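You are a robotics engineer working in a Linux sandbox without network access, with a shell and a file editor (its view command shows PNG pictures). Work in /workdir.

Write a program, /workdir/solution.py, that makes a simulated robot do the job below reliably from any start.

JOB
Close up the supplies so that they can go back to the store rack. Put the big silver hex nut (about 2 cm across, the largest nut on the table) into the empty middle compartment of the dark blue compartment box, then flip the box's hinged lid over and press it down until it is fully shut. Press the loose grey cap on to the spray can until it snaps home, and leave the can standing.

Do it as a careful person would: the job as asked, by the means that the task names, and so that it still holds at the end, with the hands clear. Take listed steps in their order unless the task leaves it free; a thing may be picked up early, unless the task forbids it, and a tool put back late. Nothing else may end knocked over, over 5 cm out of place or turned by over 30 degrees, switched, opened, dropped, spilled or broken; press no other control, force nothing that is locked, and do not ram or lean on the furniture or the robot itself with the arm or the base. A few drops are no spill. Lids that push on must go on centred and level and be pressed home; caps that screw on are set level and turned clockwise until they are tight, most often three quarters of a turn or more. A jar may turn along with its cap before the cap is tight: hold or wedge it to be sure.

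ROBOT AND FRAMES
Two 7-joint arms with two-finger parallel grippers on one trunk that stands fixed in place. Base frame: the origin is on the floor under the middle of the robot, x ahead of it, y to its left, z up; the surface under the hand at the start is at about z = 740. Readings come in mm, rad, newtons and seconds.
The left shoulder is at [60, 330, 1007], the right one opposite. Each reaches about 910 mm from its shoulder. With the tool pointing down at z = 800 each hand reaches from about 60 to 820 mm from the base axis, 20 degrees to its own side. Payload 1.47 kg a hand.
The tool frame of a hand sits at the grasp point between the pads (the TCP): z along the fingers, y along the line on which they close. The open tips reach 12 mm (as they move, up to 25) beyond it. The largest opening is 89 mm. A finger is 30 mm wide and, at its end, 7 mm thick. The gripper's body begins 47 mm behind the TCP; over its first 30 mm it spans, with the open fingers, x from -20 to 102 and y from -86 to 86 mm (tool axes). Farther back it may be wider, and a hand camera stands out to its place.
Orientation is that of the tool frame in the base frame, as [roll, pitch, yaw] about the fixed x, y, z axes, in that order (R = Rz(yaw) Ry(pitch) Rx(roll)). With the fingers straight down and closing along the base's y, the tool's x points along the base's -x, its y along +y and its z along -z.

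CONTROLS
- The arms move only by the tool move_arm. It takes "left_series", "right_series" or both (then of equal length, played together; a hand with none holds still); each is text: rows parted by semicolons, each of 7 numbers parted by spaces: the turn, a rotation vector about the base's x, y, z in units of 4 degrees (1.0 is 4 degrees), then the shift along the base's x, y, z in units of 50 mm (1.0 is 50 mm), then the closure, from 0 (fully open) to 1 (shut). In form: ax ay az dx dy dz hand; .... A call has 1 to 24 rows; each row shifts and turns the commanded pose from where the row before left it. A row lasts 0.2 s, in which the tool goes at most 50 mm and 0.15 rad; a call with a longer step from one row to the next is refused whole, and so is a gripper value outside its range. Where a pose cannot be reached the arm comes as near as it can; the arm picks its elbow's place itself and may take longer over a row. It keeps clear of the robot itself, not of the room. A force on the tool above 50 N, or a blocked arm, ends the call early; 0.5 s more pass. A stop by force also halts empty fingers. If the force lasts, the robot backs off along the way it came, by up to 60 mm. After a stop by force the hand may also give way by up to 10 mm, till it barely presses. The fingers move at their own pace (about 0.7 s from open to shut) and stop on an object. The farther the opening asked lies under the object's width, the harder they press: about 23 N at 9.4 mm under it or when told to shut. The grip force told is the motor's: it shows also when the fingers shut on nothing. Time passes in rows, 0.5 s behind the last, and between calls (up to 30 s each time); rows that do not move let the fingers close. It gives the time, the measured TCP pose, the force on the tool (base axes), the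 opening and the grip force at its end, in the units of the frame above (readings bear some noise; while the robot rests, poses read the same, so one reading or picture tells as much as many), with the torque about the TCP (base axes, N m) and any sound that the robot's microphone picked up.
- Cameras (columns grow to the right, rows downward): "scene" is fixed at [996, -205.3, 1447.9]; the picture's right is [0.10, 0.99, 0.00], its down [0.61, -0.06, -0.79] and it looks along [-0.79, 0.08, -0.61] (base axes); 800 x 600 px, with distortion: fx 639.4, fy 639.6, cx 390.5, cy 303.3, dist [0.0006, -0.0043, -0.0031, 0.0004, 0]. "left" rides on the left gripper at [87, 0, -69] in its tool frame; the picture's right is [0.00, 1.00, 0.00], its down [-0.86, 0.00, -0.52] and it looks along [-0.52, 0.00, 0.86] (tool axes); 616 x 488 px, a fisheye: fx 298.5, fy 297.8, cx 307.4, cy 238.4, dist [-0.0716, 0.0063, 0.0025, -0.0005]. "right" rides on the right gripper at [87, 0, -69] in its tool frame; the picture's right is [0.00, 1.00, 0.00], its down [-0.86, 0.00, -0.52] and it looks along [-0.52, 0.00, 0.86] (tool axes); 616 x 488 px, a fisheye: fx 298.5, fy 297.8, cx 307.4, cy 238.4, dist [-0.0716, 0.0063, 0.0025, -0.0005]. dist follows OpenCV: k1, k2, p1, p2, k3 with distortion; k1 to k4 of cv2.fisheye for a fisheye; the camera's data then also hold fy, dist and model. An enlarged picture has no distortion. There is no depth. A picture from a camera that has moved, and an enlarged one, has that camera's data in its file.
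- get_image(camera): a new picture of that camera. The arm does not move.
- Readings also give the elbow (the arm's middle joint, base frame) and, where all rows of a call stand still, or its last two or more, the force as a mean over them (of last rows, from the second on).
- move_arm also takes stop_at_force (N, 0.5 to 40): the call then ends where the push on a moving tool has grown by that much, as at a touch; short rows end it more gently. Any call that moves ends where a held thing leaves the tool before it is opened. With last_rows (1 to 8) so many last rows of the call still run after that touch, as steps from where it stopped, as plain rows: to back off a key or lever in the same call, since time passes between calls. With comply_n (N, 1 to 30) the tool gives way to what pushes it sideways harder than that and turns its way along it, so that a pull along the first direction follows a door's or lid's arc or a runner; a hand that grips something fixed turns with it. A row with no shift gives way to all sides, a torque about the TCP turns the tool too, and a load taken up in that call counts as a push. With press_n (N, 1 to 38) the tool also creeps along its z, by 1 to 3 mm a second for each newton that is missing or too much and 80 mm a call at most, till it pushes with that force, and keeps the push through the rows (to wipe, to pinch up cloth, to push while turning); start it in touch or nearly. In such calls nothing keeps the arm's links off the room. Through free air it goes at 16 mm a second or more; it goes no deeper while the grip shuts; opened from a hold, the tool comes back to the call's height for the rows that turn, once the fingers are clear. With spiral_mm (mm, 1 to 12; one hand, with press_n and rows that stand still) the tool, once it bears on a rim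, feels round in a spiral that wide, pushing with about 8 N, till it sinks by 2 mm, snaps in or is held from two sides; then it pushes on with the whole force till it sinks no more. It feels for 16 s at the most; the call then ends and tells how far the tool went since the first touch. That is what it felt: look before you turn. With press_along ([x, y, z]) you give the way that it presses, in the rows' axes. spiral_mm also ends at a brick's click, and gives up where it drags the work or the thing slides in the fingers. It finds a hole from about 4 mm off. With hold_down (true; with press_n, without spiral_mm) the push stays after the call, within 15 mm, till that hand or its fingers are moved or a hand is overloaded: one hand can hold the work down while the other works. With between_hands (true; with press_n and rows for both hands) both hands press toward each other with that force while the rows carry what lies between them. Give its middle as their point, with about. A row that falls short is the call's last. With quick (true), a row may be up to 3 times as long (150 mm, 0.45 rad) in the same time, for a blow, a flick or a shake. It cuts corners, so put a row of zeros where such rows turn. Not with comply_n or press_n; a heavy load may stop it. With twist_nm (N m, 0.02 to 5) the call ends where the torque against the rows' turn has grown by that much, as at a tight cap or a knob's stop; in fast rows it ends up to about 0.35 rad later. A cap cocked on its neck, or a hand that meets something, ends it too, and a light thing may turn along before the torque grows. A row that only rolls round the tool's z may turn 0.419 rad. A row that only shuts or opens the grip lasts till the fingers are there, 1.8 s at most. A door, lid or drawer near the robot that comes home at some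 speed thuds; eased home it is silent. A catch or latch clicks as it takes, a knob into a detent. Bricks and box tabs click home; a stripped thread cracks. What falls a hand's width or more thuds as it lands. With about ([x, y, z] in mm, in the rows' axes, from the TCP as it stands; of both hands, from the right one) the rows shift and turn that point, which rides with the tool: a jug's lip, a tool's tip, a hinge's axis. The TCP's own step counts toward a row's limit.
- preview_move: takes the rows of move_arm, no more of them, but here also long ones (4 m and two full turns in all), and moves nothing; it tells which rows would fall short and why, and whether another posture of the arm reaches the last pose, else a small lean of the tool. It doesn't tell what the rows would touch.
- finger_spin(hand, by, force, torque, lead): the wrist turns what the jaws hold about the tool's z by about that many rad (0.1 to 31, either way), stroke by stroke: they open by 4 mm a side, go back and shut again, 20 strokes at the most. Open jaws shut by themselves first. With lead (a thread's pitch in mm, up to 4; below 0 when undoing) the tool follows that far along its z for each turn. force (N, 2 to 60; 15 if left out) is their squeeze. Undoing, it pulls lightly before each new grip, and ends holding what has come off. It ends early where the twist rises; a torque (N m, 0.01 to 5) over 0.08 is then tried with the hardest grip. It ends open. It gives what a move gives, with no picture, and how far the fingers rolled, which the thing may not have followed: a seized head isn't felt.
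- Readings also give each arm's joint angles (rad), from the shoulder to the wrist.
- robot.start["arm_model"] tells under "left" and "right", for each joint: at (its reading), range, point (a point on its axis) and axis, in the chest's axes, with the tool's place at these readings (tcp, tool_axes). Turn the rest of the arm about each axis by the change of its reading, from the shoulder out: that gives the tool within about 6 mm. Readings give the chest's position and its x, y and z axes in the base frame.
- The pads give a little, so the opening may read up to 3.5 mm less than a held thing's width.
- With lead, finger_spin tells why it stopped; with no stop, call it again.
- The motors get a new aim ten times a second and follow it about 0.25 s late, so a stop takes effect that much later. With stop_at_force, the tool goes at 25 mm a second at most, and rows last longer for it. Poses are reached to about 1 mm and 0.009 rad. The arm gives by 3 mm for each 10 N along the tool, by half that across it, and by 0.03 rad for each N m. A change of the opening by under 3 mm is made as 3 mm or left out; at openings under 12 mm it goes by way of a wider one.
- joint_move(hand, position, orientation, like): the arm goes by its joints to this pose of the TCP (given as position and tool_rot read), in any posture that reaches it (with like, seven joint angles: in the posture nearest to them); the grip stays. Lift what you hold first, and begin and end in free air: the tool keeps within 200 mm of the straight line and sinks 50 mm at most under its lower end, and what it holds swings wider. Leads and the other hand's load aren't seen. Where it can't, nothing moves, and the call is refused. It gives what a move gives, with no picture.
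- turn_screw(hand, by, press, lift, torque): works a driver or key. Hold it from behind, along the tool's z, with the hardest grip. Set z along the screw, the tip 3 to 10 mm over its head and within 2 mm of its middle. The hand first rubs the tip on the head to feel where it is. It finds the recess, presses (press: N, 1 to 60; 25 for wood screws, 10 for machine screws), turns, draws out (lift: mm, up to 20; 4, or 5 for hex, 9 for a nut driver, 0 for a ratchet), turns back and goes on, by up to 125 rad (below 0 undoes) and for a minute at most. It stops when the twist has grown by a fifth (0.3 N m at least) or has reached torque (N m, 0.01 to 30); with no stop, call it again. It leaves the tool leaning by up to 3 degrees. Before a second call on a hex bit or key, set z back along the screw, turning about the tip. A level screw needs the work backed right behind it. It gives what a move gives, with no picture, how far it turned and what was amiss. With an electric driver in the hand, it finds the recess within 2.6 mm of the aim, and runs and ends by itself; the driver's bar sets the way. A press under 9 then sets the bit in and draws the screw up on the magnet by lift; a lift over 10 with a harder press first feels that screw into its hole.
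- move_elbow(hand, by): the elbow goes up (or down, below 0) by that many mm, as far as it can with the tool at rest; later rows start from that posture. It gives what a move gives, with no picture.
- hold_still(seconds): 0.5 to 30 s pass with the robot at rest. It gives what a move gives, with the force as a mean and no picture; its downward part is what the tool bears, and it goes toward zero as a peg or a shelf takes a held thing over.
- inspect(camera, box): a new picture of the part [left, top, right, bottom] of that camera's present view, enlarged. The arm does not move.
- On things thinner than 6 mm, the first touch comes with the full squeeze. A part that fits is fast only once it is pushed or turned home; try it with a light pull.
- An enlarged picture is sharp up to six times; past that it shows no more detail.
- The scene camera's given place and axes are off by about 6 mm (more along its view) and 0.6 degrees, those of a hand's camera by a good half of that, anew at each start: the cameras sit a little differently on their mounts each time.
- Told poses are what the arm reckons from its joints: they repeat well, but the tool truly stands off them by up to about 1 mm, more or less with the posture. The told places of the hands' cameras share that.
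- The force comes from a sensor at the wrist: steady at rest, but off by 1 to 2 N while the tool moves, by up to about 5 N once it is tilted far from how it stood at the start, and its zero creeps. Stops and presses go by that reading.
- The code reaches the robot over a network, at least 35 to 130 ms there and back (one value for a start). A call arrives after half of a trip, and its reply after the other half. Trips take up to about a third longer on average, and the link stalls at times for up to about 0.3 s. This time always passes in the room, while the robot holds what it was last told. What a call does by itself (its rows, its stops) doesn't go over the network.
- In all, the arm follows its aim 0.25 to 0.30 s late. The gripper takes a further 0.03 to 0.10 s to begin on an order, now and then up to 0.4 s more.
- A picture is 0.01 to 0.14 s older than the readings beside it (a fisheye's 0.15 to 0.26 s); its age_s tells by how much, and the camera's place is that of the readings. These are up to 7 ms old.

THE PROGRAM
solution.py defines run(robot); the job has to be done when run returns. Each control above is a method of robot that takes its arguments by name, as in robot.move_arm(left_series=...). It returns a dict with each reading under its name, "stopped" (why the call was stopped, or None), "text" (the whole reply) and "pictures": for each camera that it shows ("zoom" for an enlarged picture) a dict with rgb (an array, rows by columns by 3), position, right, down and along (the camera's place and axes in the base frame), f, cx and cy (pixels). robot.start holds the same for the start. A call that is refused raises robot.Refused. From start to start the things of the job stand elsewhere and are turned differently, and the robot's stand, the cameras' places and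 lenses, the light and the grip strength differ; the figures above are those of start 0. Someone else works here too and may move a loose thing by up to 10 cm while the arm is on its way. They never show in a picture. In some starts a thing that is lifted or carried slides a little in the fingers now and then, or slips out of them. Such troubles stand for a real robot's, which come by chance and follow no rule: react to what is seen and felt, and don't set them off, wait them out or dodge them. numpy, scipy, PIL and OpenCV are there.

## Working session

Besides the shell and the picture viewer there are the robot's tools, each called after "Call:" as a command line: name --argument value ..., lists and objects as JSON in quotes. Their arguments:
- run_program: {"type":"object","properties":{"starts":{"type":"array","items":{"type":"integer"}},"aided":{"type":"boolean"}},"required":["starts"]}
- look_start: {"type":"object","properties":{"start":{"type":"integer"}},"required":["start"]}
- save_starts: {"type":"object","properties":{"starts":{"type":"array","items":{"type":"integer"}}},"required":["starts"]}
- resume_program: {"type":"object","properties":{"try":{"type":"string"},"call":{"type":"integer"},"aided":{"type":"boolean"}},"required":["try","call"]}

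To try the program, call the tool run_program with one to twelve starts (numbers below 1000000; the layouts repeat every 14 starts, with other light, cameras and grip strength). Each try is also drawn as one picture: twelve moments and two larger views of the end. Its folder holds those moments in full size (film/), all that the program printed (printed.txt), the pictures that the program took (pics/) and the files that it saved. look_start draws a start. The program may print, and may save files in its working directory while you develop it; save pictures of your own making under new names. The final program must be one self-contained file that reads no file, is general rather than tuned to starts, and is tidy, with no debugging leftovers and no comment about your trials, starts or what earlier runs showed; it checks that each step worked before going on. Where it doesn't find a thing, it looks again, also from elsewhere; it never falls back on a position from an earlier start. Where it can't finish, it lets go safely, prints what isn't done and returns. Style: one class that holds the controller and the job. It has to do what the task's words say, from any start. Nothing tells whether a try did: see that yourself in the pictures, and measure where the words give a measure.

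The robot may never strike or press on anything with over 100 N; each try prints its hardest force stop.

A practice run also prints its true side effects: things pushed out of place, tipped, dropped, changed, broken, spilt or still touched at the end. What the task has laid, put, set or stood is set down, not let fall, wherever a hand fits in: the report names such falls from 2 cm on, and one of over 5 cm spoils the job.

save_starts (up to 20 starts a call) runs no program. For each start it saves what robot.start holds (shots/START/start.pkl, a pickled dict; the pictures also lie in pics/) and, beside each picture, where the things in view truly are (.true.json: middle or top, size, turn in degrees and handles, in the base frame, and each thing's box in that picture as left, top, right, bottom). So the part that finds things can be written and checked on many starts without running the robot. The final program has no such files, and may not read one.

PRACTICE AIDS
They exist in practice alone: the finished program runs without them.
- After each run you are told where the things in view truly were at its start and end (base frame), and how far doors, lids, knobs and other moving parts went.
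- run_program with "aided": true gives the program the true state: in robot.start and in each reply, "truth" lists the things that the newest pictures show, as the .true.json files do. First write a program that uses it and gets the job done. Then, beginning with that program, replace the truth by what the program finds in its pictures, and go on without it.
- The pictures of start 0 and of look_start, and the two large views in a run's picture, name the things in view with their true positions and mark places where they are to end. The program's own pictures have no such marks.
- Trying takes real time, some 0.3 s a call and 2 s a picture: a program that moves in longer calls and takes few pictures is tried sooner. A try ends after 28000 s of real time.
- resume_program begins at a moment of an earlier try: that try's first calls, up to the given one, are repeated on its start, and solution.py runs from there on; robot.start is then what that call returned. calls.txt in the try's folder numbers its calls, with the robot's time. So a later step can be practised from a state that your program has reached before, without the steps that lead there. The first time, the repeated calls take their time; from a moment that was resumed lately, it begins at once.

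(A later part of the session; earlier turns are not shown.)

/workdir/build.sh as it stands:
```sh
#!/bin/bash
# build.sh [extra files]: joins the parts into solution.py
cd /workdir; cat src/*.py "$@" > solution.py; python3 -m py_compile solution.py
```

```bash
cd /workdir && cat src/c_shapes.py src/d_vision.py src/e_find.py
```

```text
    # ------------------------------------------------------------------ shapes
    # A shape is a list of convex parts, each given by its corner points.

    @staticmethod
    def turn(yaw):
        c, s = np.cos(yaw), np.sin(yaw)
        return np.array([[c, -s, 0], [s, c, 0], [0, 0, 1]])

    @staticmethod
    def rings(profile, count=48):
        """Points on circles about the z axis, one circle for each (radius, height)."""
        a = np.arange(count) * 2 * np.pi / count
        return np.vstack([np.c_[r * np.cos(a), r * np.sin(a), np.full(count, z)]
                          for r, z in profile])

    @staticmethod
    def lattice(*axes):
        return np.stack(np.meshgrid(*axes, indexing="ij"), -1).reshape(-1, len(axes)).astype(float)

    def on_box(self, box, points):
        """From the box's frame (x along the hinge, y from hinge to catch) to the base frame."""
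        return np.asarray(points, float) @ self.turn(box[2]).T + [box[0], box[1], TABLE]

    def in_box_frame(self, place):
        box = self.known["box"]
        return (place[..., :2] - box[:2]) @ self.turn(box[2])[:2, :2]

    def on_lid(self, box, points):
        """From the lid's frame (x along the hinge, y out from it, z its outer side)."""
        swing = Rotation.from_rotvec([box[3], 0, 0])
        return self.on_box(box, swing.apply(points) + [0, -BOX_WIDTH / 2, HINGE_HEIGHT])

    def box_shape(self, box):
        """box: x, y, yaw, opening angle of the lid."""
        a, b = BOX_LENGTH / 2, BOX_WIDTH / 2

        def slab(*heights):
            return np.vstack([self.lattice([-a, a], [2.5 - b, b - 2.5], heights),
                              self.lattice([2.5 - a, a - 2.5], [-b, b], heights)])
        return [self.on_box(box, slab(1, BOX_HEIGHT)), self.on_lid(box, slab(-1, 1) + [0, b, 0])]

    def nut_shape(self, nut):
        """nut: x, y, height of its foot, yaw of a corner."""
        corner, flat = NUT_FLATS / np.sqrt(3), NUT_FLATS / 2
        body = np.vstack([self.rings([(corner, 0.9), (corner, NUT_HEIGHT - 0.9)], 6),
                          self.rings([(flat - 0.3, 0), (flat - 0.3, NUT_HEIGHT)], 12)])
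        bore = self.rings([(NUT_BORE, NUT_HEIGHT)], 24)
        return [part @ self.turn(nut[3]).T + nut[:3] for part in (body, bore)]

    def can_shape(self, can):
        """can: x, y. The parts are the body, the shoulder, the valve's rim and the nozzle."""
        dome = [(31.6, 144), (31.1, 146.4), (24.7, 158)]
        profiles = ([(32.8, 1), (32.4, 137)] + dome, dome, [(16.5, 162.8), (16.5, 165.7)], [(8.3, 166), (8, 176.4)])
        return [self.rings(profile) + [can[0], can[1], TABLE] for profile in profiles]

    def cap_shape(self, cap):
        """cap: its middle, its tilt from upright and the heading toward which it tilts."""
        half = CAP_HEIGHT / 2
        body = self.rings([(CAP_RADIUS, -half), (32.3, half - 3.5), (31, half - 0.8), (28.5, half)])
        return [Rotation.from_euler("yz", cap[3:]).apply(body) + cap[:3]]

    @staticmethod
    def cap_on_table(place, tilt=0.0, heading=0.0):
        height = CAP_RADIUS * np.sin(tilt) + CAP_HEIGHT / 2 * abs(np.cos(tilt))
        return np.r_[place[:2], TABLE + height, tilt, heading]

    @staticmethod
    def tip_reach(gap):
        """How far the finger tips stand beyond the TCP: they swing on links 55 mm long."""
        return np.sqrt(55.0 ** 2 - (gap / 2 - 9) ** 2) - 30

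    def hand_blocks(self, gap):
        """The hand as blocks (lowest and highest corner) in the tool frame; the camera's last."""
        g, t = gap / 2, self.tip_reach(gap)
        side = [(16, g, g + 7, t - 41, t), (8, g + 6, g + 13, t - 41, t - 9),
                (14, g, g + 18, -47, t - 41), (8, g + 10, g + 33, t - 70, t - 48),
                (7, g + 25, 54 + 0.72 * g, -90, t - 62)]
        blocks = [((-x, min(s * y0, s * y1), z0), (x, max(s * y0, s * y1), z1))
                  for x, y0, y1, z0, z1 in side for s in (-1, 1)]
        blocks += [((-28, -52, -80), (28, 52, -47)), ((-38, -53, -200), (38, 53, -80)),
                   ((-60, -60, -300), (60, 60, -200)),
                   ((-58, -18, -121), (-30, 18, -82)),
                   ((30, -6, -128), (85, 6, -88)), ((74, -12, -100), (108, 12, -66))]
        return np.array(blocks, float)

    def arm_shape(self, hand, own_view):
        """An arm with its hand and load, or only as much of it as its own camera sees."""
        place, axes = self.pose(hand)
        blocks = self.hand_blocks(self.gap(hand))
        parts = [self.lattice(*np.linspace(low, high, 6).T) for low, high in blocks[:-2 if own_view else None]]
        parts = [part @ axes.T + place for part in parts + [self.held_cap] * self.holds(hand, "cap")]
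        joints = [self.shoulder[hand] - 250 * UP, self.shoulder[hand], self.state[hand + "_elbow"],
                  place - WRIST * axes[:, 2]]
        ball = self.rings([(30, -48), (56, -16), (56, 16), (30, 48)], 10)
        for a, b in zip(joints, joints[1:]):
            parts += [ball + point for point in np.linspace(a, b, 9)]
        return parts

    # ---------------------------------------------------------------- pictures

    @staticmethod
    def project(pic, points):
        """Pixels of points; those that the lens cannot see land far outside the picture."""
        d = np.asarray(points, float) - pic["position"]
        x, y, z = d @ pic["right"], d @ pic["down"], d @ pic["along"]
        k = pic.get("dist")
        r = np.hypot(x, y) + 1e-9
        if pic.get("model") == "fisheye":
            t = np.arctan2(r, z)
            scale = t * np.polyval([*k[::-1], 1], t * t) / r
            u, v, seen = x * scale, y * scale, t < 1.3
        else:
            seen = r < (4 if k is None else 1.5) * z
            u, v = x / np.maximum(z, 1), y / np.maximum(z, 1)
            if k is not None:
                q = u * u + v * v
                gain = 1 + q * (k[0] + q * (k[1] + q * k[4]))
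                u, v = (u * gain + 2 * k[2] * u * v + k[3] * (q + 2 * u * u),
                        v * gain + 2 * k[3] * u * v + k[2] * (q + 2 * v * v))
        pixels = np.stack([pic["cx"] + pic["f"] * u, pic["cy"] + pic.get("fy", pic["f"]) * v], -1)
        return np.where(seen[..., None], pixels, -1e4)

    @staticmethod
    def sample(image, pixels):
        grid = np.resize(pixels.astype(np.float32), (pixels.size // 512 + 1, 256, 2))
        return np.resize(cv2.remap(image, grid, None, cv2.INTER_LINEAR), pixels.shape[:-1] + image.shape[2:])

    @staticmethod
    def scale_at(pic, point):
        """Pixels for each mm at a point."""
        d = point - pic["position"]
        return pic["f"] / (np.linalg.norm(d) if pic.get("model") == "fisheye"
                           else max(d @ pic["along"], 1))

    def cover(self, pic, parts):
        """Mask of the pixels that convex parts cover, with a small margin."""
        mask = np.zeros(pic["rgb"].shape[:2], np.uint8)
        for part in parts:
            pixels = self.project(pic, part)
            pixels = pixels[pixels[:, 0] > -1e4].round().astype(np.int32)
            if len(pixels) > 2:
                cv2.fillConvexPoly(mask, cv2.convexHull(pixels), 1)
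        return cv2.dilate(mask, np.ones((9, 9), np.uint8)) > 0

    def look(self, camera):
        self.settle()
        pic = self.develop(self.robot.get_image(camera=camera)["pictures"][camera], camera)
        self.note_ground(pic)
        return pic

    def zoom(self, camera, points, masked=True):
        """An enlarged picture of some points, or None if they are out of the camera's view."""
        self.settle()
        view = dict(self.first_view[camera])
        if camera in HANDS:
            (then, axes_then), (now, axes_now) = view["tool"], self.pose(camera)
            turn = axes_now @ axes_then.T
            view.update({key: turn @ view[key] for key in ("right", "down", "along")},
                        position=now + turn @ (view["position"] - then), tool=(now, axes_now))
            view.update(self.remount(view, self.mount[camera]))
        pixels = self.project(view, points)
        size = np.array(view["rgb"].shape[1::-1])
        if np.all((pixels > 0) & (pixels < size), axis=1).mean() < 0.4:
            return None
        pixels = pixels[pixels[:, 0] > -1e4]
        middle = (pixels.min(0) + pixels.max(0)) / 2
        half = np.maximum(np.ptp(pixels, axis=0) / 2, size[1] / 12)
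        box = np.clip([middle - half, middle + half], 0, size).round().astype(int).ravel().tolist()
        try:
            return self.develop(self.robot.inspect(camera=camera, box=box)["pictures"]["zoom"], camera, masked)
        except self.robot.Refused:
            return None

    def develop(self, raw, camera, masked=True):
        """Add to a picture its corrected pose, its free pixels, its colours and its edges."""
        pic = dict(raw, camera=camera)
        for key in ("position", "right", "down", "along"):
            pic[key] = np.array(raw[key], float)
        rgb = np.asarray(raw["rgb"], np.float32)
        free = np.zeros(rgb.shape[:2], bool)
        free[3:-3, 3:-3] = True
        if pic.get("model") == "fisheye":
            rows, cols = np.indices(free.shape)
            free &= np.hypot(cols - pic["cx"], rows - pic["cy"]) < free.shape[1] / 2 - 8
        if camera in HANDS:
            pic["tool"] = self.pose(camera)
            pic.update(self.remount(pic, self.mount[camera]))
        for hand in HANDS if masked else ():
            free &= ~self.cover(pic, self.arm_shape(hand, own_view=hand == camera))
        pic["free"] = free.astype(np.float32)
        red, green, blue = np.moveaxis(np.log(cv2.GaussianBlur(rgb, (0, 0), 0.7) + 10), -1, 0)
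        if camera not in self.table_tint:
            spots = self.project(pic, self.lattice(range(320, 560, 10), range(-500, 400, 10), [TABLE]))
            spots = spots[self.sample(pic["free"], spots) > 0.5]
            light = self.sample(green, spots)
            self.table_tint[camera] = np.median(self.sample(blue - red, spots)[light >= np.median(light)])
        pic["light"] = (red + green + blue) / 3
        pic["level"] = np.median(pic["light"])
        pic["cool"] = blue - red - self.table_tint[camera]
        pic["green"] = green - (red + blue) / 2
        pic["tones"] = np.dstack([pic["light"], 2.5 * cv2.GaussianBlur(pic["cool"], (0, 0), 0.7)])
        gx, gy = (cv2.Sobel(pic["tones"], cv2.CV_32F, *d) / 8 for d in ((1, 0), (0, 1)))
        power = (gx * gx + gy * gy).sum(-1)
        pic["grain"] = max(float(np.sqrt(np.median(power[free]))), 0.004) if free.any() else 1.0
        weight = pic["free"] / (power + (2.5 * pic["grain"]) ** 2)
        pic["edges"] = np.dstack([(gx * gx - gy * gy).sum(-1) * weight, 2 * (gx * gy).sum(-1) * weight])
        return pic

    @staticmethod
    def remount(pic, mount):
        """A hand camera's pose after a shift and a turn (six values in the tool frame)."""
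        axes = pic["tool"][1]
        turn = Rotation.from_rotvec(axes @ mount[3:]).as_matrix()
        moved = {key: turn @ pic[key] for key in ("right", "down", "along")}
        return dict(moved, position=pic["position"] + axes @ mount[:3])

    # ----------------------------------------------------------- outline fitting

    def outline(self, pic, parts, count, merge=False):
        """Matrices that turn a shape's corners into points on its outline and their tangents.

        With merge, only the outline of all parts together is kept.
        """
        corners = np.vstack(parts)
        sight = corners.mean(0) - pic["position"]
        across = np.cross(pic["down"], sight)
        frame = np.array([across, np.cross(sight, across), sight])
        flat = (corners - pic["position"]) @ (frame.T / np.linalg.norm(frame, axis=1))
        flat = (1000 * flat[:, :2] / np.maximum(flat[:, 2:], 1)).astype(np.float32)
        firsts = np.cumsum([0] + [len(part) for part in parts])
        hulls = [a + cv2.convexHull(flat[a:b], returnPoints=False).ravel()
                 for a, b in zip(firsts, firsts[1:])]
        starts, ends = np.concatenate(hulls), np.concatenate([np.roll(h, -1) for h in hulls])
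        run = np.r_[0, np.cumsum(np.linalg.norm(flat[ends] - flat[starts], axis=1))]
        at = np.interp((np.arange(count) + 0.5) / count * run[-1], run, np.arange(len(run)))
        side, share = at.astype(int), at[:, None] % 1
        first, second = (np.arange(len(corners)) == e[side, None] for e in (starts, ends))
        mix, tangent = first * (1 - share) + second * share, 1.0 * second - first
        if merge:
            outer = [all(cv2.pointPolygonTest(flat[h], (float(u), float(v)), True) < 0.01 for h in hulls)
                     for u, v in mix @ flat]
            mix, tangent = mix[outer], tangent[outer]
        return mix, tangent

    def normals(self, pic, points, tangents):
        """Outward normals, in the picture, of an outline."""
        step = tangents / (np.linalg.norm(tangents, axis=-1, keepdims=True) + 1e-9)
        d = self.project(pic, points + 0.1 * step) - self.project(pic, points)
        return d[..., ::-1] * [1, -1] / (np.linalg.norm(d, axis=-1, keepdims=True) + 1e-12)

    def match(self, pic, name, parts, shifts=np.zeros((1, 3)), count=200):
        """How well a thing's outline agrees with the picture (up to 1), for each shift."""
        mix, tangent = self.outline(pic, parts, count, merge=name == "box")
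        points = mix @ np.vstack(parts)
        normal = self.normals(pic, points, tangent @ np.vstack(parts))
        pixels = self.project(pic, points + shifts[:, None])
        free = self.sample(pic["free"], pixels)
        step = normal * max(2.0, 4 * self.scale_at(pic, points.mean(0)))
        nx, ny = normal.T
        votes = (self.sample(pic["edges"], pixels) * np.c_[nx * nx - ny * ny, 2 * nx * ny]).sum(-1)
        weight = np.ones(len(points))
        if name == "box":
            inner, outer = (np.clip(self.sample(pic["cool"], pixels + s) / 0.12 - 2, 0, 1)
                            for s in (-step, step))
            votes = 0.4 * votes + 0.6 * (inner - outer) * free
        elif name == "cap" and points[:, 2].min() < TABLE + CAN_SEAT / 2:
            cool, light = (self.sample(pic[key], pixels - step) for key in ("cool", "light"))
            votes *= np.interp(cool, [-0.02, 0.04, 0.2, 0.3], [0, 1, 1, 0]) * (light > pic["level"] - 1.1)
        elif name == "can":
            # All directions count alike, or any two long straight edges would pass for it.
            weight /= np.maximum(((normal @ normal.T) ** 8).sum(1), 0.08 * len(points))
        return votes @ weight / np.maximum(free @ weight, 0.5 * weight.sum())

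    @staticmethod
    def softened(pic, pixels):
        return dict(pic, edges=cv2.GaussianBlur(pic["edges"], (0, 0), max(0.5, pixels)))

    def find_edges(self, pic, pixels, normal, reach):
        """Offsets along the normals to the clearest edges within reach, and their weights."""
        steps = np.arange(-int(reach) - 2, int(reach) + 3)
        line = pixels[:, None] + steps[:, None] * normal[:, None]
        along = (normal[:, ::-1] * [1, -1])[:, None]
        profile = np.mean([self.sample(pic["tones"], line + s * along) for s in (-2, -1, 0, 1, 2)], 0)
        slope = np.linalg.norm(profile[:, 2:] - profile[:, :-2], axis=-1) / 2
        before, here, after = slope[:, :-2], slope[:, 1:-1], slope[:, 2:]
        peaks = here * (here >= before) * (here >= after) * (self.sample(pic["free"], line)[:, 2:-2] > 0.9)
        clear = peaks / (peaks + 4 * pic["grain"])
        best = np.arange(len(pixels)), np.argmax(clear * np.exp(-0.4 * (steps[2:-2] / reach) ** 2), 1)
        fine = (after[best] - before[best]) / (2 * (2 * here[best] - before[best] - after[best]) + 1e-9)
        return steps[2:-2][best[1]] + np.clip(fine, -0.5, 0.5), clear[best] * (peaks[best] > pic["grain"])

    def fit(self, pic, shape, guess, spread, reaches, merge=False):
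        """Pull a shape's outline on to the edges. Values with a spread of 0 stay as guessed."""
        guess, spread = np.array(guess, float), np.array(spread, float)
        change = np.zeros(len(guess))
        for reach in reaches:
            parts = shape(guess + change * spread)
            corners = np.vstack(parts)
            reach = max(2.0, reach * self.scale_at(pic, corners.mean(0)))
            mix, tangent = self.outline(pic, parts, 240, merge)
            pixels = self.project(pic, mix @ corners)
            normal = self.normals(pic, mix @ corners, tangent @ corners)
            offset, weight = self.find_edges(pic, pixels, normal, reach)

            def misfit(values):
                moved = self.project(pic, mix @ np.vstack(shape(guess + values * spread))) - pixels
                return np.r_[weight * ((moved * normal).sum(1) - offset) * 5 / reach, 0.5 * values]
            change = least_squares(misfit, change, loss="cauchy", max_nfev=12).x
        return guess + change * spread

    # ------------------------------------------------------------ finding things

    def note_ground(self, pic):
        """Add a picture's votes on which places are bare table."""
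        pixels = self.project(pic, self.places)
        free, light, cool = (self.sample(pic[key], pixels) for key in ("free", "light", "cool"))
        bare = (np.abs(cool) < 0.15) & (light > np.percentile(pic["light"], 90) - 1.0)
        self.ground += free * np.where(bare, 1, -1)

    def likeness(self, pic, name):
        """How much each place on the table looks like a thing."""
        places, step = self.places, GRID
        if name == "box":
            pixels = self.project(pic, places + UP * BOX_HEIGHT / 2)
            tinted = (self.sample(pic["cool"], pixels) > 0.3) | (self.sample(pic["green"], pixels) > 0.15)
            tinted = tinted * self.sample(pic["free"], pixels)
            cells = self.lattice(*[np.arange(-40, 41) * step] * 2, [0]).reshape(81, 81, 3)
            scores = []
            for yaw in np.radians(range(0, 180, 12)):
                out = (np.abs(cells @ self.turn(yaw))[..., :2] - [BOX_LENGTH / 2, BOX_WIDTH / 2]).max(-1)
                inside, around = out < 0, (out > 8) & (out < 30)
                scores.append(cv2.filter2D(tinted, -1, inside / inside.sum() - 0.5 * around / around.sum()))
            return np.max(scores, 0)
        if name == "nut":
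            pixels = self.project(pic, places + UP * NUT_HEIGHT / 2)
            busy = cv2.morphologyEx(pic["light"], cv2.MORPH_GRADIENT, np.ones((3, 3)))
            busy = self.sample(np.tanh(busy / 0.5) * pic["free"], pixels)
            grey = np.exp(-(self.sample(pic["cool"], pixels) - 0.08) ** 2 / 0.08)
            light = self.sample(pic["light"], pixels)

            def around(values, *radii):
                ring = self.rings([(r / step, 0) for r in radii], 12)[:, :2].round().astype(int)
                return np.array([np.roll(values, tuple(shift), (0, 1)) for shift in ring])
            hole = np.tanh(2 * (np.sort(around(light, 6), 0)[1] - light)) * busy * grey
            return (ndimage.uniform_filter(busy * grey, 5) - around(busy, 21, 30).mean(0)
                    + 0.4 * ndimage.maximum_filter(hole, 3))
        scores = np.zeros(places.shape[:2])
        for i, j in itertools.product(range(0, len(places), 20), range(0, places.shape[1], 20)):
            tile = places[i:i + 20, j:j + 20]
            middle = tile.mean((0, 1))
            if self.sample(pic["free"], self.project(pic, tile + UP * 40)).any():
                parts = self.shapes[name](self.resting(name, middle))
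                found = self.match(pic, name, parts, (tile - middle).reshape(-1, 3), 48)
                scores[i:i + 20, j:j + 20] = found.reshape(tile.shape[:2])
        return scores

    def resting(self, name, place):
        """The pose of a thing that stands at a place as it usually does."""
        in_box = "box" in self.known and np.all(np.abs(self.in_box_frame(place)) < [BOX_LENGTH / 2, BOX_WIDTH / 2])
        rest = {"box": [0, self.known.get("box", [LID_UPRIGHT])[-1]], "nut": [TABLE + in_box * BOX_FLOOR, 0],
                "can": [], "cap": [TABLE + CAP_HEIGHT / 2, 0, 0]}
        return np.r_[place[:2], rest[name]]

    def candidates(self, name, pics, count):
        """The likeliest places of a thing by all pictures together, each with its best cameras."""
        maps = np.array([self.likeness(pic, name) for pic in pics])
        spread = ndimage.maximum_filter(maps, (1, 7, 7))
        total = maps.max(0) + spread.mean(0)
        peaks = np.argwhere(total == ndimage.maximum_filter(total, 27 if name == "box" else 15))
        peaks = peaks[np.argsort(-total[tuple(peaks.T)])[:count]]
        return [(self.resting(name, self.places[i, j]),
                 [pics[k]["camera"] for k in np.argsort(-spread[:, i, j])]) for i, j in peaks]

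    def postures(self, name, guess, radius):
        """The poses in which a thing may lie at a place, each with a head start for its score."""
        if name == "nut":
            return [(self.resting(name, guess) + [0, 0, 0, yaw], 0) for yaw in np.radians(range(0, 60, 15))]
        if name == "box" and radius > 30:
            return [(np.r_[guess[:2], yaw, guess[3]], 0) for yaw in np.radians(range(0, 360, 6))]
        if name == "box":
            # A shut box's outline largely fits an open one too, but not the other way round.
            return [(np.r_[guess[:3], lid], 0.12 * lid) for lid in np.linspace(0, LID_UPRIGHT, 12)]
        if name == "cap" and self.cap_stood is not None and guess[2] < TABLE + CAP_HEIGHT:
            return [(guess, 0.1)] + [(self.cap_on_table(guess, tilt, heading), 0)
                                     for tilt, step in ((0, 360), (0.35, 45), (np.pi / 2, 10))
                                     for heading in np.radians(range(0, 360, step))]
        return [(guess, 0)]

    def locate(self, pic, name, guess, radius):
        """The pose of a thing near a guess, and how well it agrees with the picture."""
        poses, favour = zip(*self.postures(name, guess, radius))
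        step, spread, reaches = {"box": (4, [20, 20, 0.3, 0.1], (8, 4, 2, 1)),
                                 "nut": (0.6, [5, 5, 0, 0.3], (1.2, 0.7, 0.4)),
                                 "can": (1, [5, 5], (2, 1, 0.6)),
                                 "cap": (1, [5, 5, 0, 0, 0.2], (3, 1.5, 0.8))}[name]

        def shape(values):
            """The last value is a small change of size, which makes up for errors of depth."""
            foot = np.r_[values[:2], TABLE]
            return [part + (part - foot) * values[-1] for part in self.shapes[name](values[:-1])]
        offsets = np.arange(-radius, radius + step / 2, step)
        shifts = self.lattice(offsets, offsets, [0])
        soft = self.softened(pic, 0.4 * step * self.scale_at(pic, np.r_[guess[:2], TABLE]))
        scores = np.array([self.match(soft, name, self.shapes[name](pose), shifts, 80) for pose in poses])
        fits = []
        for k in np.argsort(-scores.max(1) - favour)[:2]:
            start = np.r_[poses[k][:2] + shifts[scores[k].argmax(), :2], poses[k][2:], 0]
            values = self.fit(pic, shape, start, spread + [0.01], reaches, merge=name == "box")
            fits.append((values[:-1], self.match(pic, name, shape(values))[0], favour[k]))
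        return max(fits, key=lambda found: found[1] + found[2])[:2]

    def examine(self, camera, name, guess, radius):
        """Enlarge the place where a thing should be. If it is there, note and return its pose."""
        corners = np.vstack(self.shapes[name](guess))
        margin = self.rings([(radius + 6, 0)], 8)
        pic = self.zoom(camera, (corners + margin[:, None]).reshape(-1, 3))
        if pic is None:
            return None
        pose, score = self.locate(pic, name, guess, radius)
        if score < ENOUGH[name]:
            return None
        self.known[name] = pose
        self.fresh.add(name)
        return pose

    def find(self, *names):
        """Find things anywhere on the table, from other viewpoints if need be."""
        missing = list(names)
        for viewpoint in (None,) + VIEWPOINTS:
            if viewpoint:
                self.stand_by(HANDS, viewpoint)
            pics = [self.look(camera) for camera in CAMERAS]
            missing = [name for name in missing if not self.pick_out(name, pics)]
            if not missing:
                break
        if viewpoint:
            self.stand_by(HANDS, PARKED)
        if missing:
            raise RuntimeError("did not find the " + " or the ".join(missing))

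    def pick_out(self, name, pics):
        """Examine the likeliest places of a thing until it shows at one of them."""
        found = self.candidates(name, pics, 6 if name == "nut" else 3)
        tries = [(guess, cameras[0]) for guess, cameras in found]
        tries += [(guess, cameras[1]) for guess, cameras in found[:2]]
        radius = 40 if name == "box" else 30
        return any(self.examine(camera, name, guess, radius) is not None for guess, camera in tries)

    def calibrate(self, hand):
        """Find how a hand's camera sits on its mount, from the outline of the open fingers."""
        g, t = self.gap(hand) / 2, self.tip_reach(self.gap(hand))
        edges = np.array([[(8, g + 14.4, t - 34), (8, g + 14.2, t - 16)],
                          [(16, g + 7.3, t - 16), (16, g + 7.3, t - 6)],
                          [(10, g + 1, t), (-10, g + 1, t)],
                          [(-15, g + 0.6, t - 7), (-15, g + 0.6, t - 34)]])
        edges = np.concatenate([edges[:, ::-1], edges * [1, -1, 1]])
        points = np.vstack([np.linspace(a, b, 12) for a, b in edges])
        tangents = np.repeat(edges[:, 1] - edges[:, 0], 12, axis=0)
        # The fingers stay dark while the background changes, so the brightest of
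        # several pictures shows them against a light ground.
        brightest = self.robot.start["pictures"][hand]["rgb"]
        for _ in range(4):
            self.go(hand, self.aim[hand] + [-25, 30 * SIDE[hand], 10, 0, 0, 0])
            self.mount[hand] = np.zeros(6)
            pic = self.look(hand)
            brightest = np.maximum(brightest, pic["rgb"])
            place, axes = pic["tool"]
            self.mount[hand], share = self.fit_mount(pic, brightest, points @ axes.T + place, tangents @ axes.T)
            if share > 0.85:
                return

    def fit_mount(self, pic, rgb, points, tangents):
        """The mount that puts dark-to-light edges at the points, and the share of them that do."""
        grey = rgb.mean(-1).astype(np.float32)
        normal = self.normals(pic, points, tangents)
        shifts = self.lattice(np.arange(-11, 11, 0.8), np.arange(-9, 9, 0.8), np.arange(-14, 14, 0.8))
        pixels = self.project(pic, points - (shifts @ pic["tool"][1].T)[:, None])
        inner, outer = (self.sample(grey, pixels + s * normal) + 10 for s in (-2, 2))
        contrast = np.clip(np.log(outer / inner), -0.1, 0.5) * (inner < 80)
        mount = np.r_[shifts[contrast.mean(1).argmax()], 0, 0, 0]
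        spread = np.array([4, 4, 4, 0.003, 0.003, 0.003])
        for _ in range(3):
            pixels = self.project(dict(pic, **self.remount(pic, mount)), points)
            profile = self.sample(grey, pixels[:, None] + np.linspace(-3, 3, 25)[:, None] * normal[:, None])
            dark, light = profile[:, :3].mean(1), profile[:, -3:].mean(1)
            offset = 3 - 6 * np.clip((profile.T - dark) / (light - dark + 1e-6), 0, 1).mean(0)
            clear = light > 2 * dark + 10

            def misfit(values):
                moved = self.project(dict(pic, **self.remount(pic, values * spread)), points) - pixels
                return np.r_[3 * clear * ((moved * normal).sum(1) - offset), values]
            mount = least_squares(misfit, mount / spread, loss="soft_l1").x * spread
        return mount, np.mean(clear & (np.abs(offset) < 0.7))
```

```bash
cd /workdir && ./build.sh dbg.py && cat dbg.py && cat rep.py && cat lg.sh && cat show.py
```

```text
# ---- development wrapper
import pickle as _pk, time as _tm, traceback as _tb
np.set_printoptions(precision=2, suppress=True, linewidth=200)
class _Dbg(CloseUpSupplies):
    log = []; truth = {}
    def t(self): return '%5.1f' % self.state['time']
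    def develop(self, raw, camera, masked=True):
        pic = super().develop(raw, camera, masked); pic['n'] = len(self.log)
        self.log.append(dict(raw={k: v for k, v in raw.items() if k != 'rgb'}, camera=camera, mount=dict(self.mount), tint=dict(self.table_tint), known=dict(self.known), masked=masked, opening=dict(self.opening), held=self.held_cap,
                             state={k: v for k, v in self.state.items() if k not in ('pictures', 'truth', 'text')}, calls=[], truth=dict(self.truth), by=[f.name for f in _tb.extract_stack()[-8:]]))
        return pic
    def locate(self, pic, name, guess, radius):
        pose, score = super().locate(pic, name, guess, radius)
        self.log[pic['n']]['calls'].append((name, guess, radius, pose, score))
        print(self.t(), 'LOC', pic['n'], pic['camera'], name, 'r', radius, pose, 'score %.2f' % score, 'TRUE', self.truth.get(name))
        return pose, score
    def fit_mount(self, *a):
        m, s = super().fit_mount(*a); print('MOUNT', m[:3], np.degrees(m[3:]), s); return m, s
    def play(self, hand, path, step=40, **o):
        r = super().play(hand, path, step, **o); s = self.state
        print(self.t(), hand[0], 'MOVE', path[-1], 'err', self.measured(hand)[:4] - path[-1][:4], o or '', 'F', s[hand + '_wrist_force'], 'gap', s[hand + '_finger_gap'], s[hand + '_finger_force'], 'STOP ' + str(r)[:110] if r else '')
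        return r
    def choose(self, hand, options, gaps, around=LARGE, room=1):
        try: p = super().choose(hand, options, gaps, around, room)
        except RuntimeError: print('NOWAY', hand); raise
        if room > 1: print('CHOSE', p[0], 'cost %.1f' % [c for c, q in options if q is p][0], 'clear %.1f' % min(self.clearance(s, gap, self.obstacles(around)) for s in p for gap in gaps))
        return p
    def cap_in_hand(self, hand):
        m, a = super().cap_in_hand(hand); p, ax = self.pose(hand); t = self.truth.get('cap')
        print('INHAND', m, 'tilt %.3f' % a[0], t and ((np.array(t[:3]) - p) @ ax, t[4])); return m, a
def _traced(n):
    f = getattr(CloseUpSupplies, n)
    def g(self, *a, **k):
        print(self.t(), '>>', n, *[x for x in a if isinstance(x, str)]); r = f(self, *a, **k)
        if r is not None: print(self.t(), '<<', n, r)
        return r
    setattr(_Dbg, n, g)
for _n in 'find survey is_fast pick_nut lay_nut_in swing_lid press_lid pick_cap set_cap_on press_cap stow_nut shut_lid cap_can turn_cap feel_cap'.split():
    if hasattr(CloseUpSupplies, _n): _traced(_n)
class _Rob:
    def __init__(s, r): s.r = r; s.start = r.start; s.Refused = r.Refused; s.note(r.start)
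    def note(s, x):
        for t in x.get('truth', []):
            n = {'nut': 'nut', 'lid': 'cap', 'spray can': 'can', 'parts organiser': 'box'}.get(t['name'])
            if n and 'centre' in t: _Dbg.truth[n] = (*t['centre'], round(float(np.radians(t['yaw'])), 2), t['tilt'])
    def __getattr__(s, n):
        def f(**k):
            x = getattr(s.r, n)(**k)
            if n == 'inspect': _Dbg.truth.clear()
            s.note(x)
            if x.get('heard'): print('HEARD', x['heard'])
            if n == 'preview_move' and 'short' in x['text']: print('PREVIEW', x['text'][:170])
            return x
        return f
def run(robot):
    j = _Dbg(_Rob(robot))
    try: _main(j) if '_main' in globals() else j.run()
    finally:
        _pk.dump(j.log, open('log.pkl', 'wb')); print('cpu %.0f' % _tm.process_time()); print(' ' * 3000)
# rep.py prefix : one line for each debug run
import sys,glob,re
ab=dict(survey='s',find='FIND',pick_nut='pn',lay_nut_in='ln',swing_lid='sw',press_lid='pl',pick_cap='pc',set_cap_on='sc',press_cap='PC',turn_cap='TURN',feel_cap='f')
for d in sorted(glob.glob(f'/workdir/runs/{sys.argv[1]}*'),key=lambda d:(d.split('/')[-1][:3],int(d.split('start')[-1].split('_')[0]))):
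    o=[];t=''
    for l in open(d+'/printed.txt'):
        w=l.split()
        if len(w)>2 and w[1]=='>>' and w[2] in ab: o.append(w[4][0]+w[4][2] if w[2]=='survey' else ab[w[2]]+(':'+w[3] if w[2]=='find' and len(w)==4 else '' if w[2]=='find' else '.'+w[3][0]))
        elif len(w)>3 and w[1]=='<<' and w[2] in('stow_nut','shut_lid','cap_can') and w[3]=='True': o.append('OK')
        elif 'held thing left' in l: o.append('SLIP')
        elif w and w[0] in('HEARD',): o.append('~'+w[1])
        elif w and w[0] in('NOWAY','PREVIEW','Traceback'): o.append(w[0][:4])
        elif 'NOT DONE' in l or 'Not done' in l: o.append(l.strip())
        if len(w)>2 and w[2]=='MOVE': t=w[0]
    print(d.split('/')[-1],t,re.sub(r'(PREV ?){3,}',lambda m:'PREVx%d '%(len(m.group())//5),' '.join(o)))
#!/bin/bash
# lg.sh run from-pattern count : compact log
grep -A${3:-30} -m1 -- "$2" /workdir/runs/$1/printed.txt | awk '!/PREVIEW/ || c++<2' | sed 's/{.stop_at_force.: /{/; s/  */ /g; s/stopped in row//; s/([a-z]* hand): the//' | cut -c1-${4:-190}
# show.py cols width run:n,n,n ... : pictures with their fits
import sys
from dev import *
ims=[];lab=[]
for a in sys.argv[3:]:
    r,ns=a.split(':'); log,get=replay(r)
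    for n in map(int,ns.split(',')):
        j,pic,e=get(n); im=draw(j,pic,[(c[0],c[3]) for c in e['calls']])
        ims.append(im); lab.append(f"{r} {n} {e['camera']} "+' '.join('%s %.2f'%(c[0],c[4]) for c in e['calls']))
mont(ims,int(sys.argv[1]),int(sys.argv[2]),'v/m.png',lab)
```

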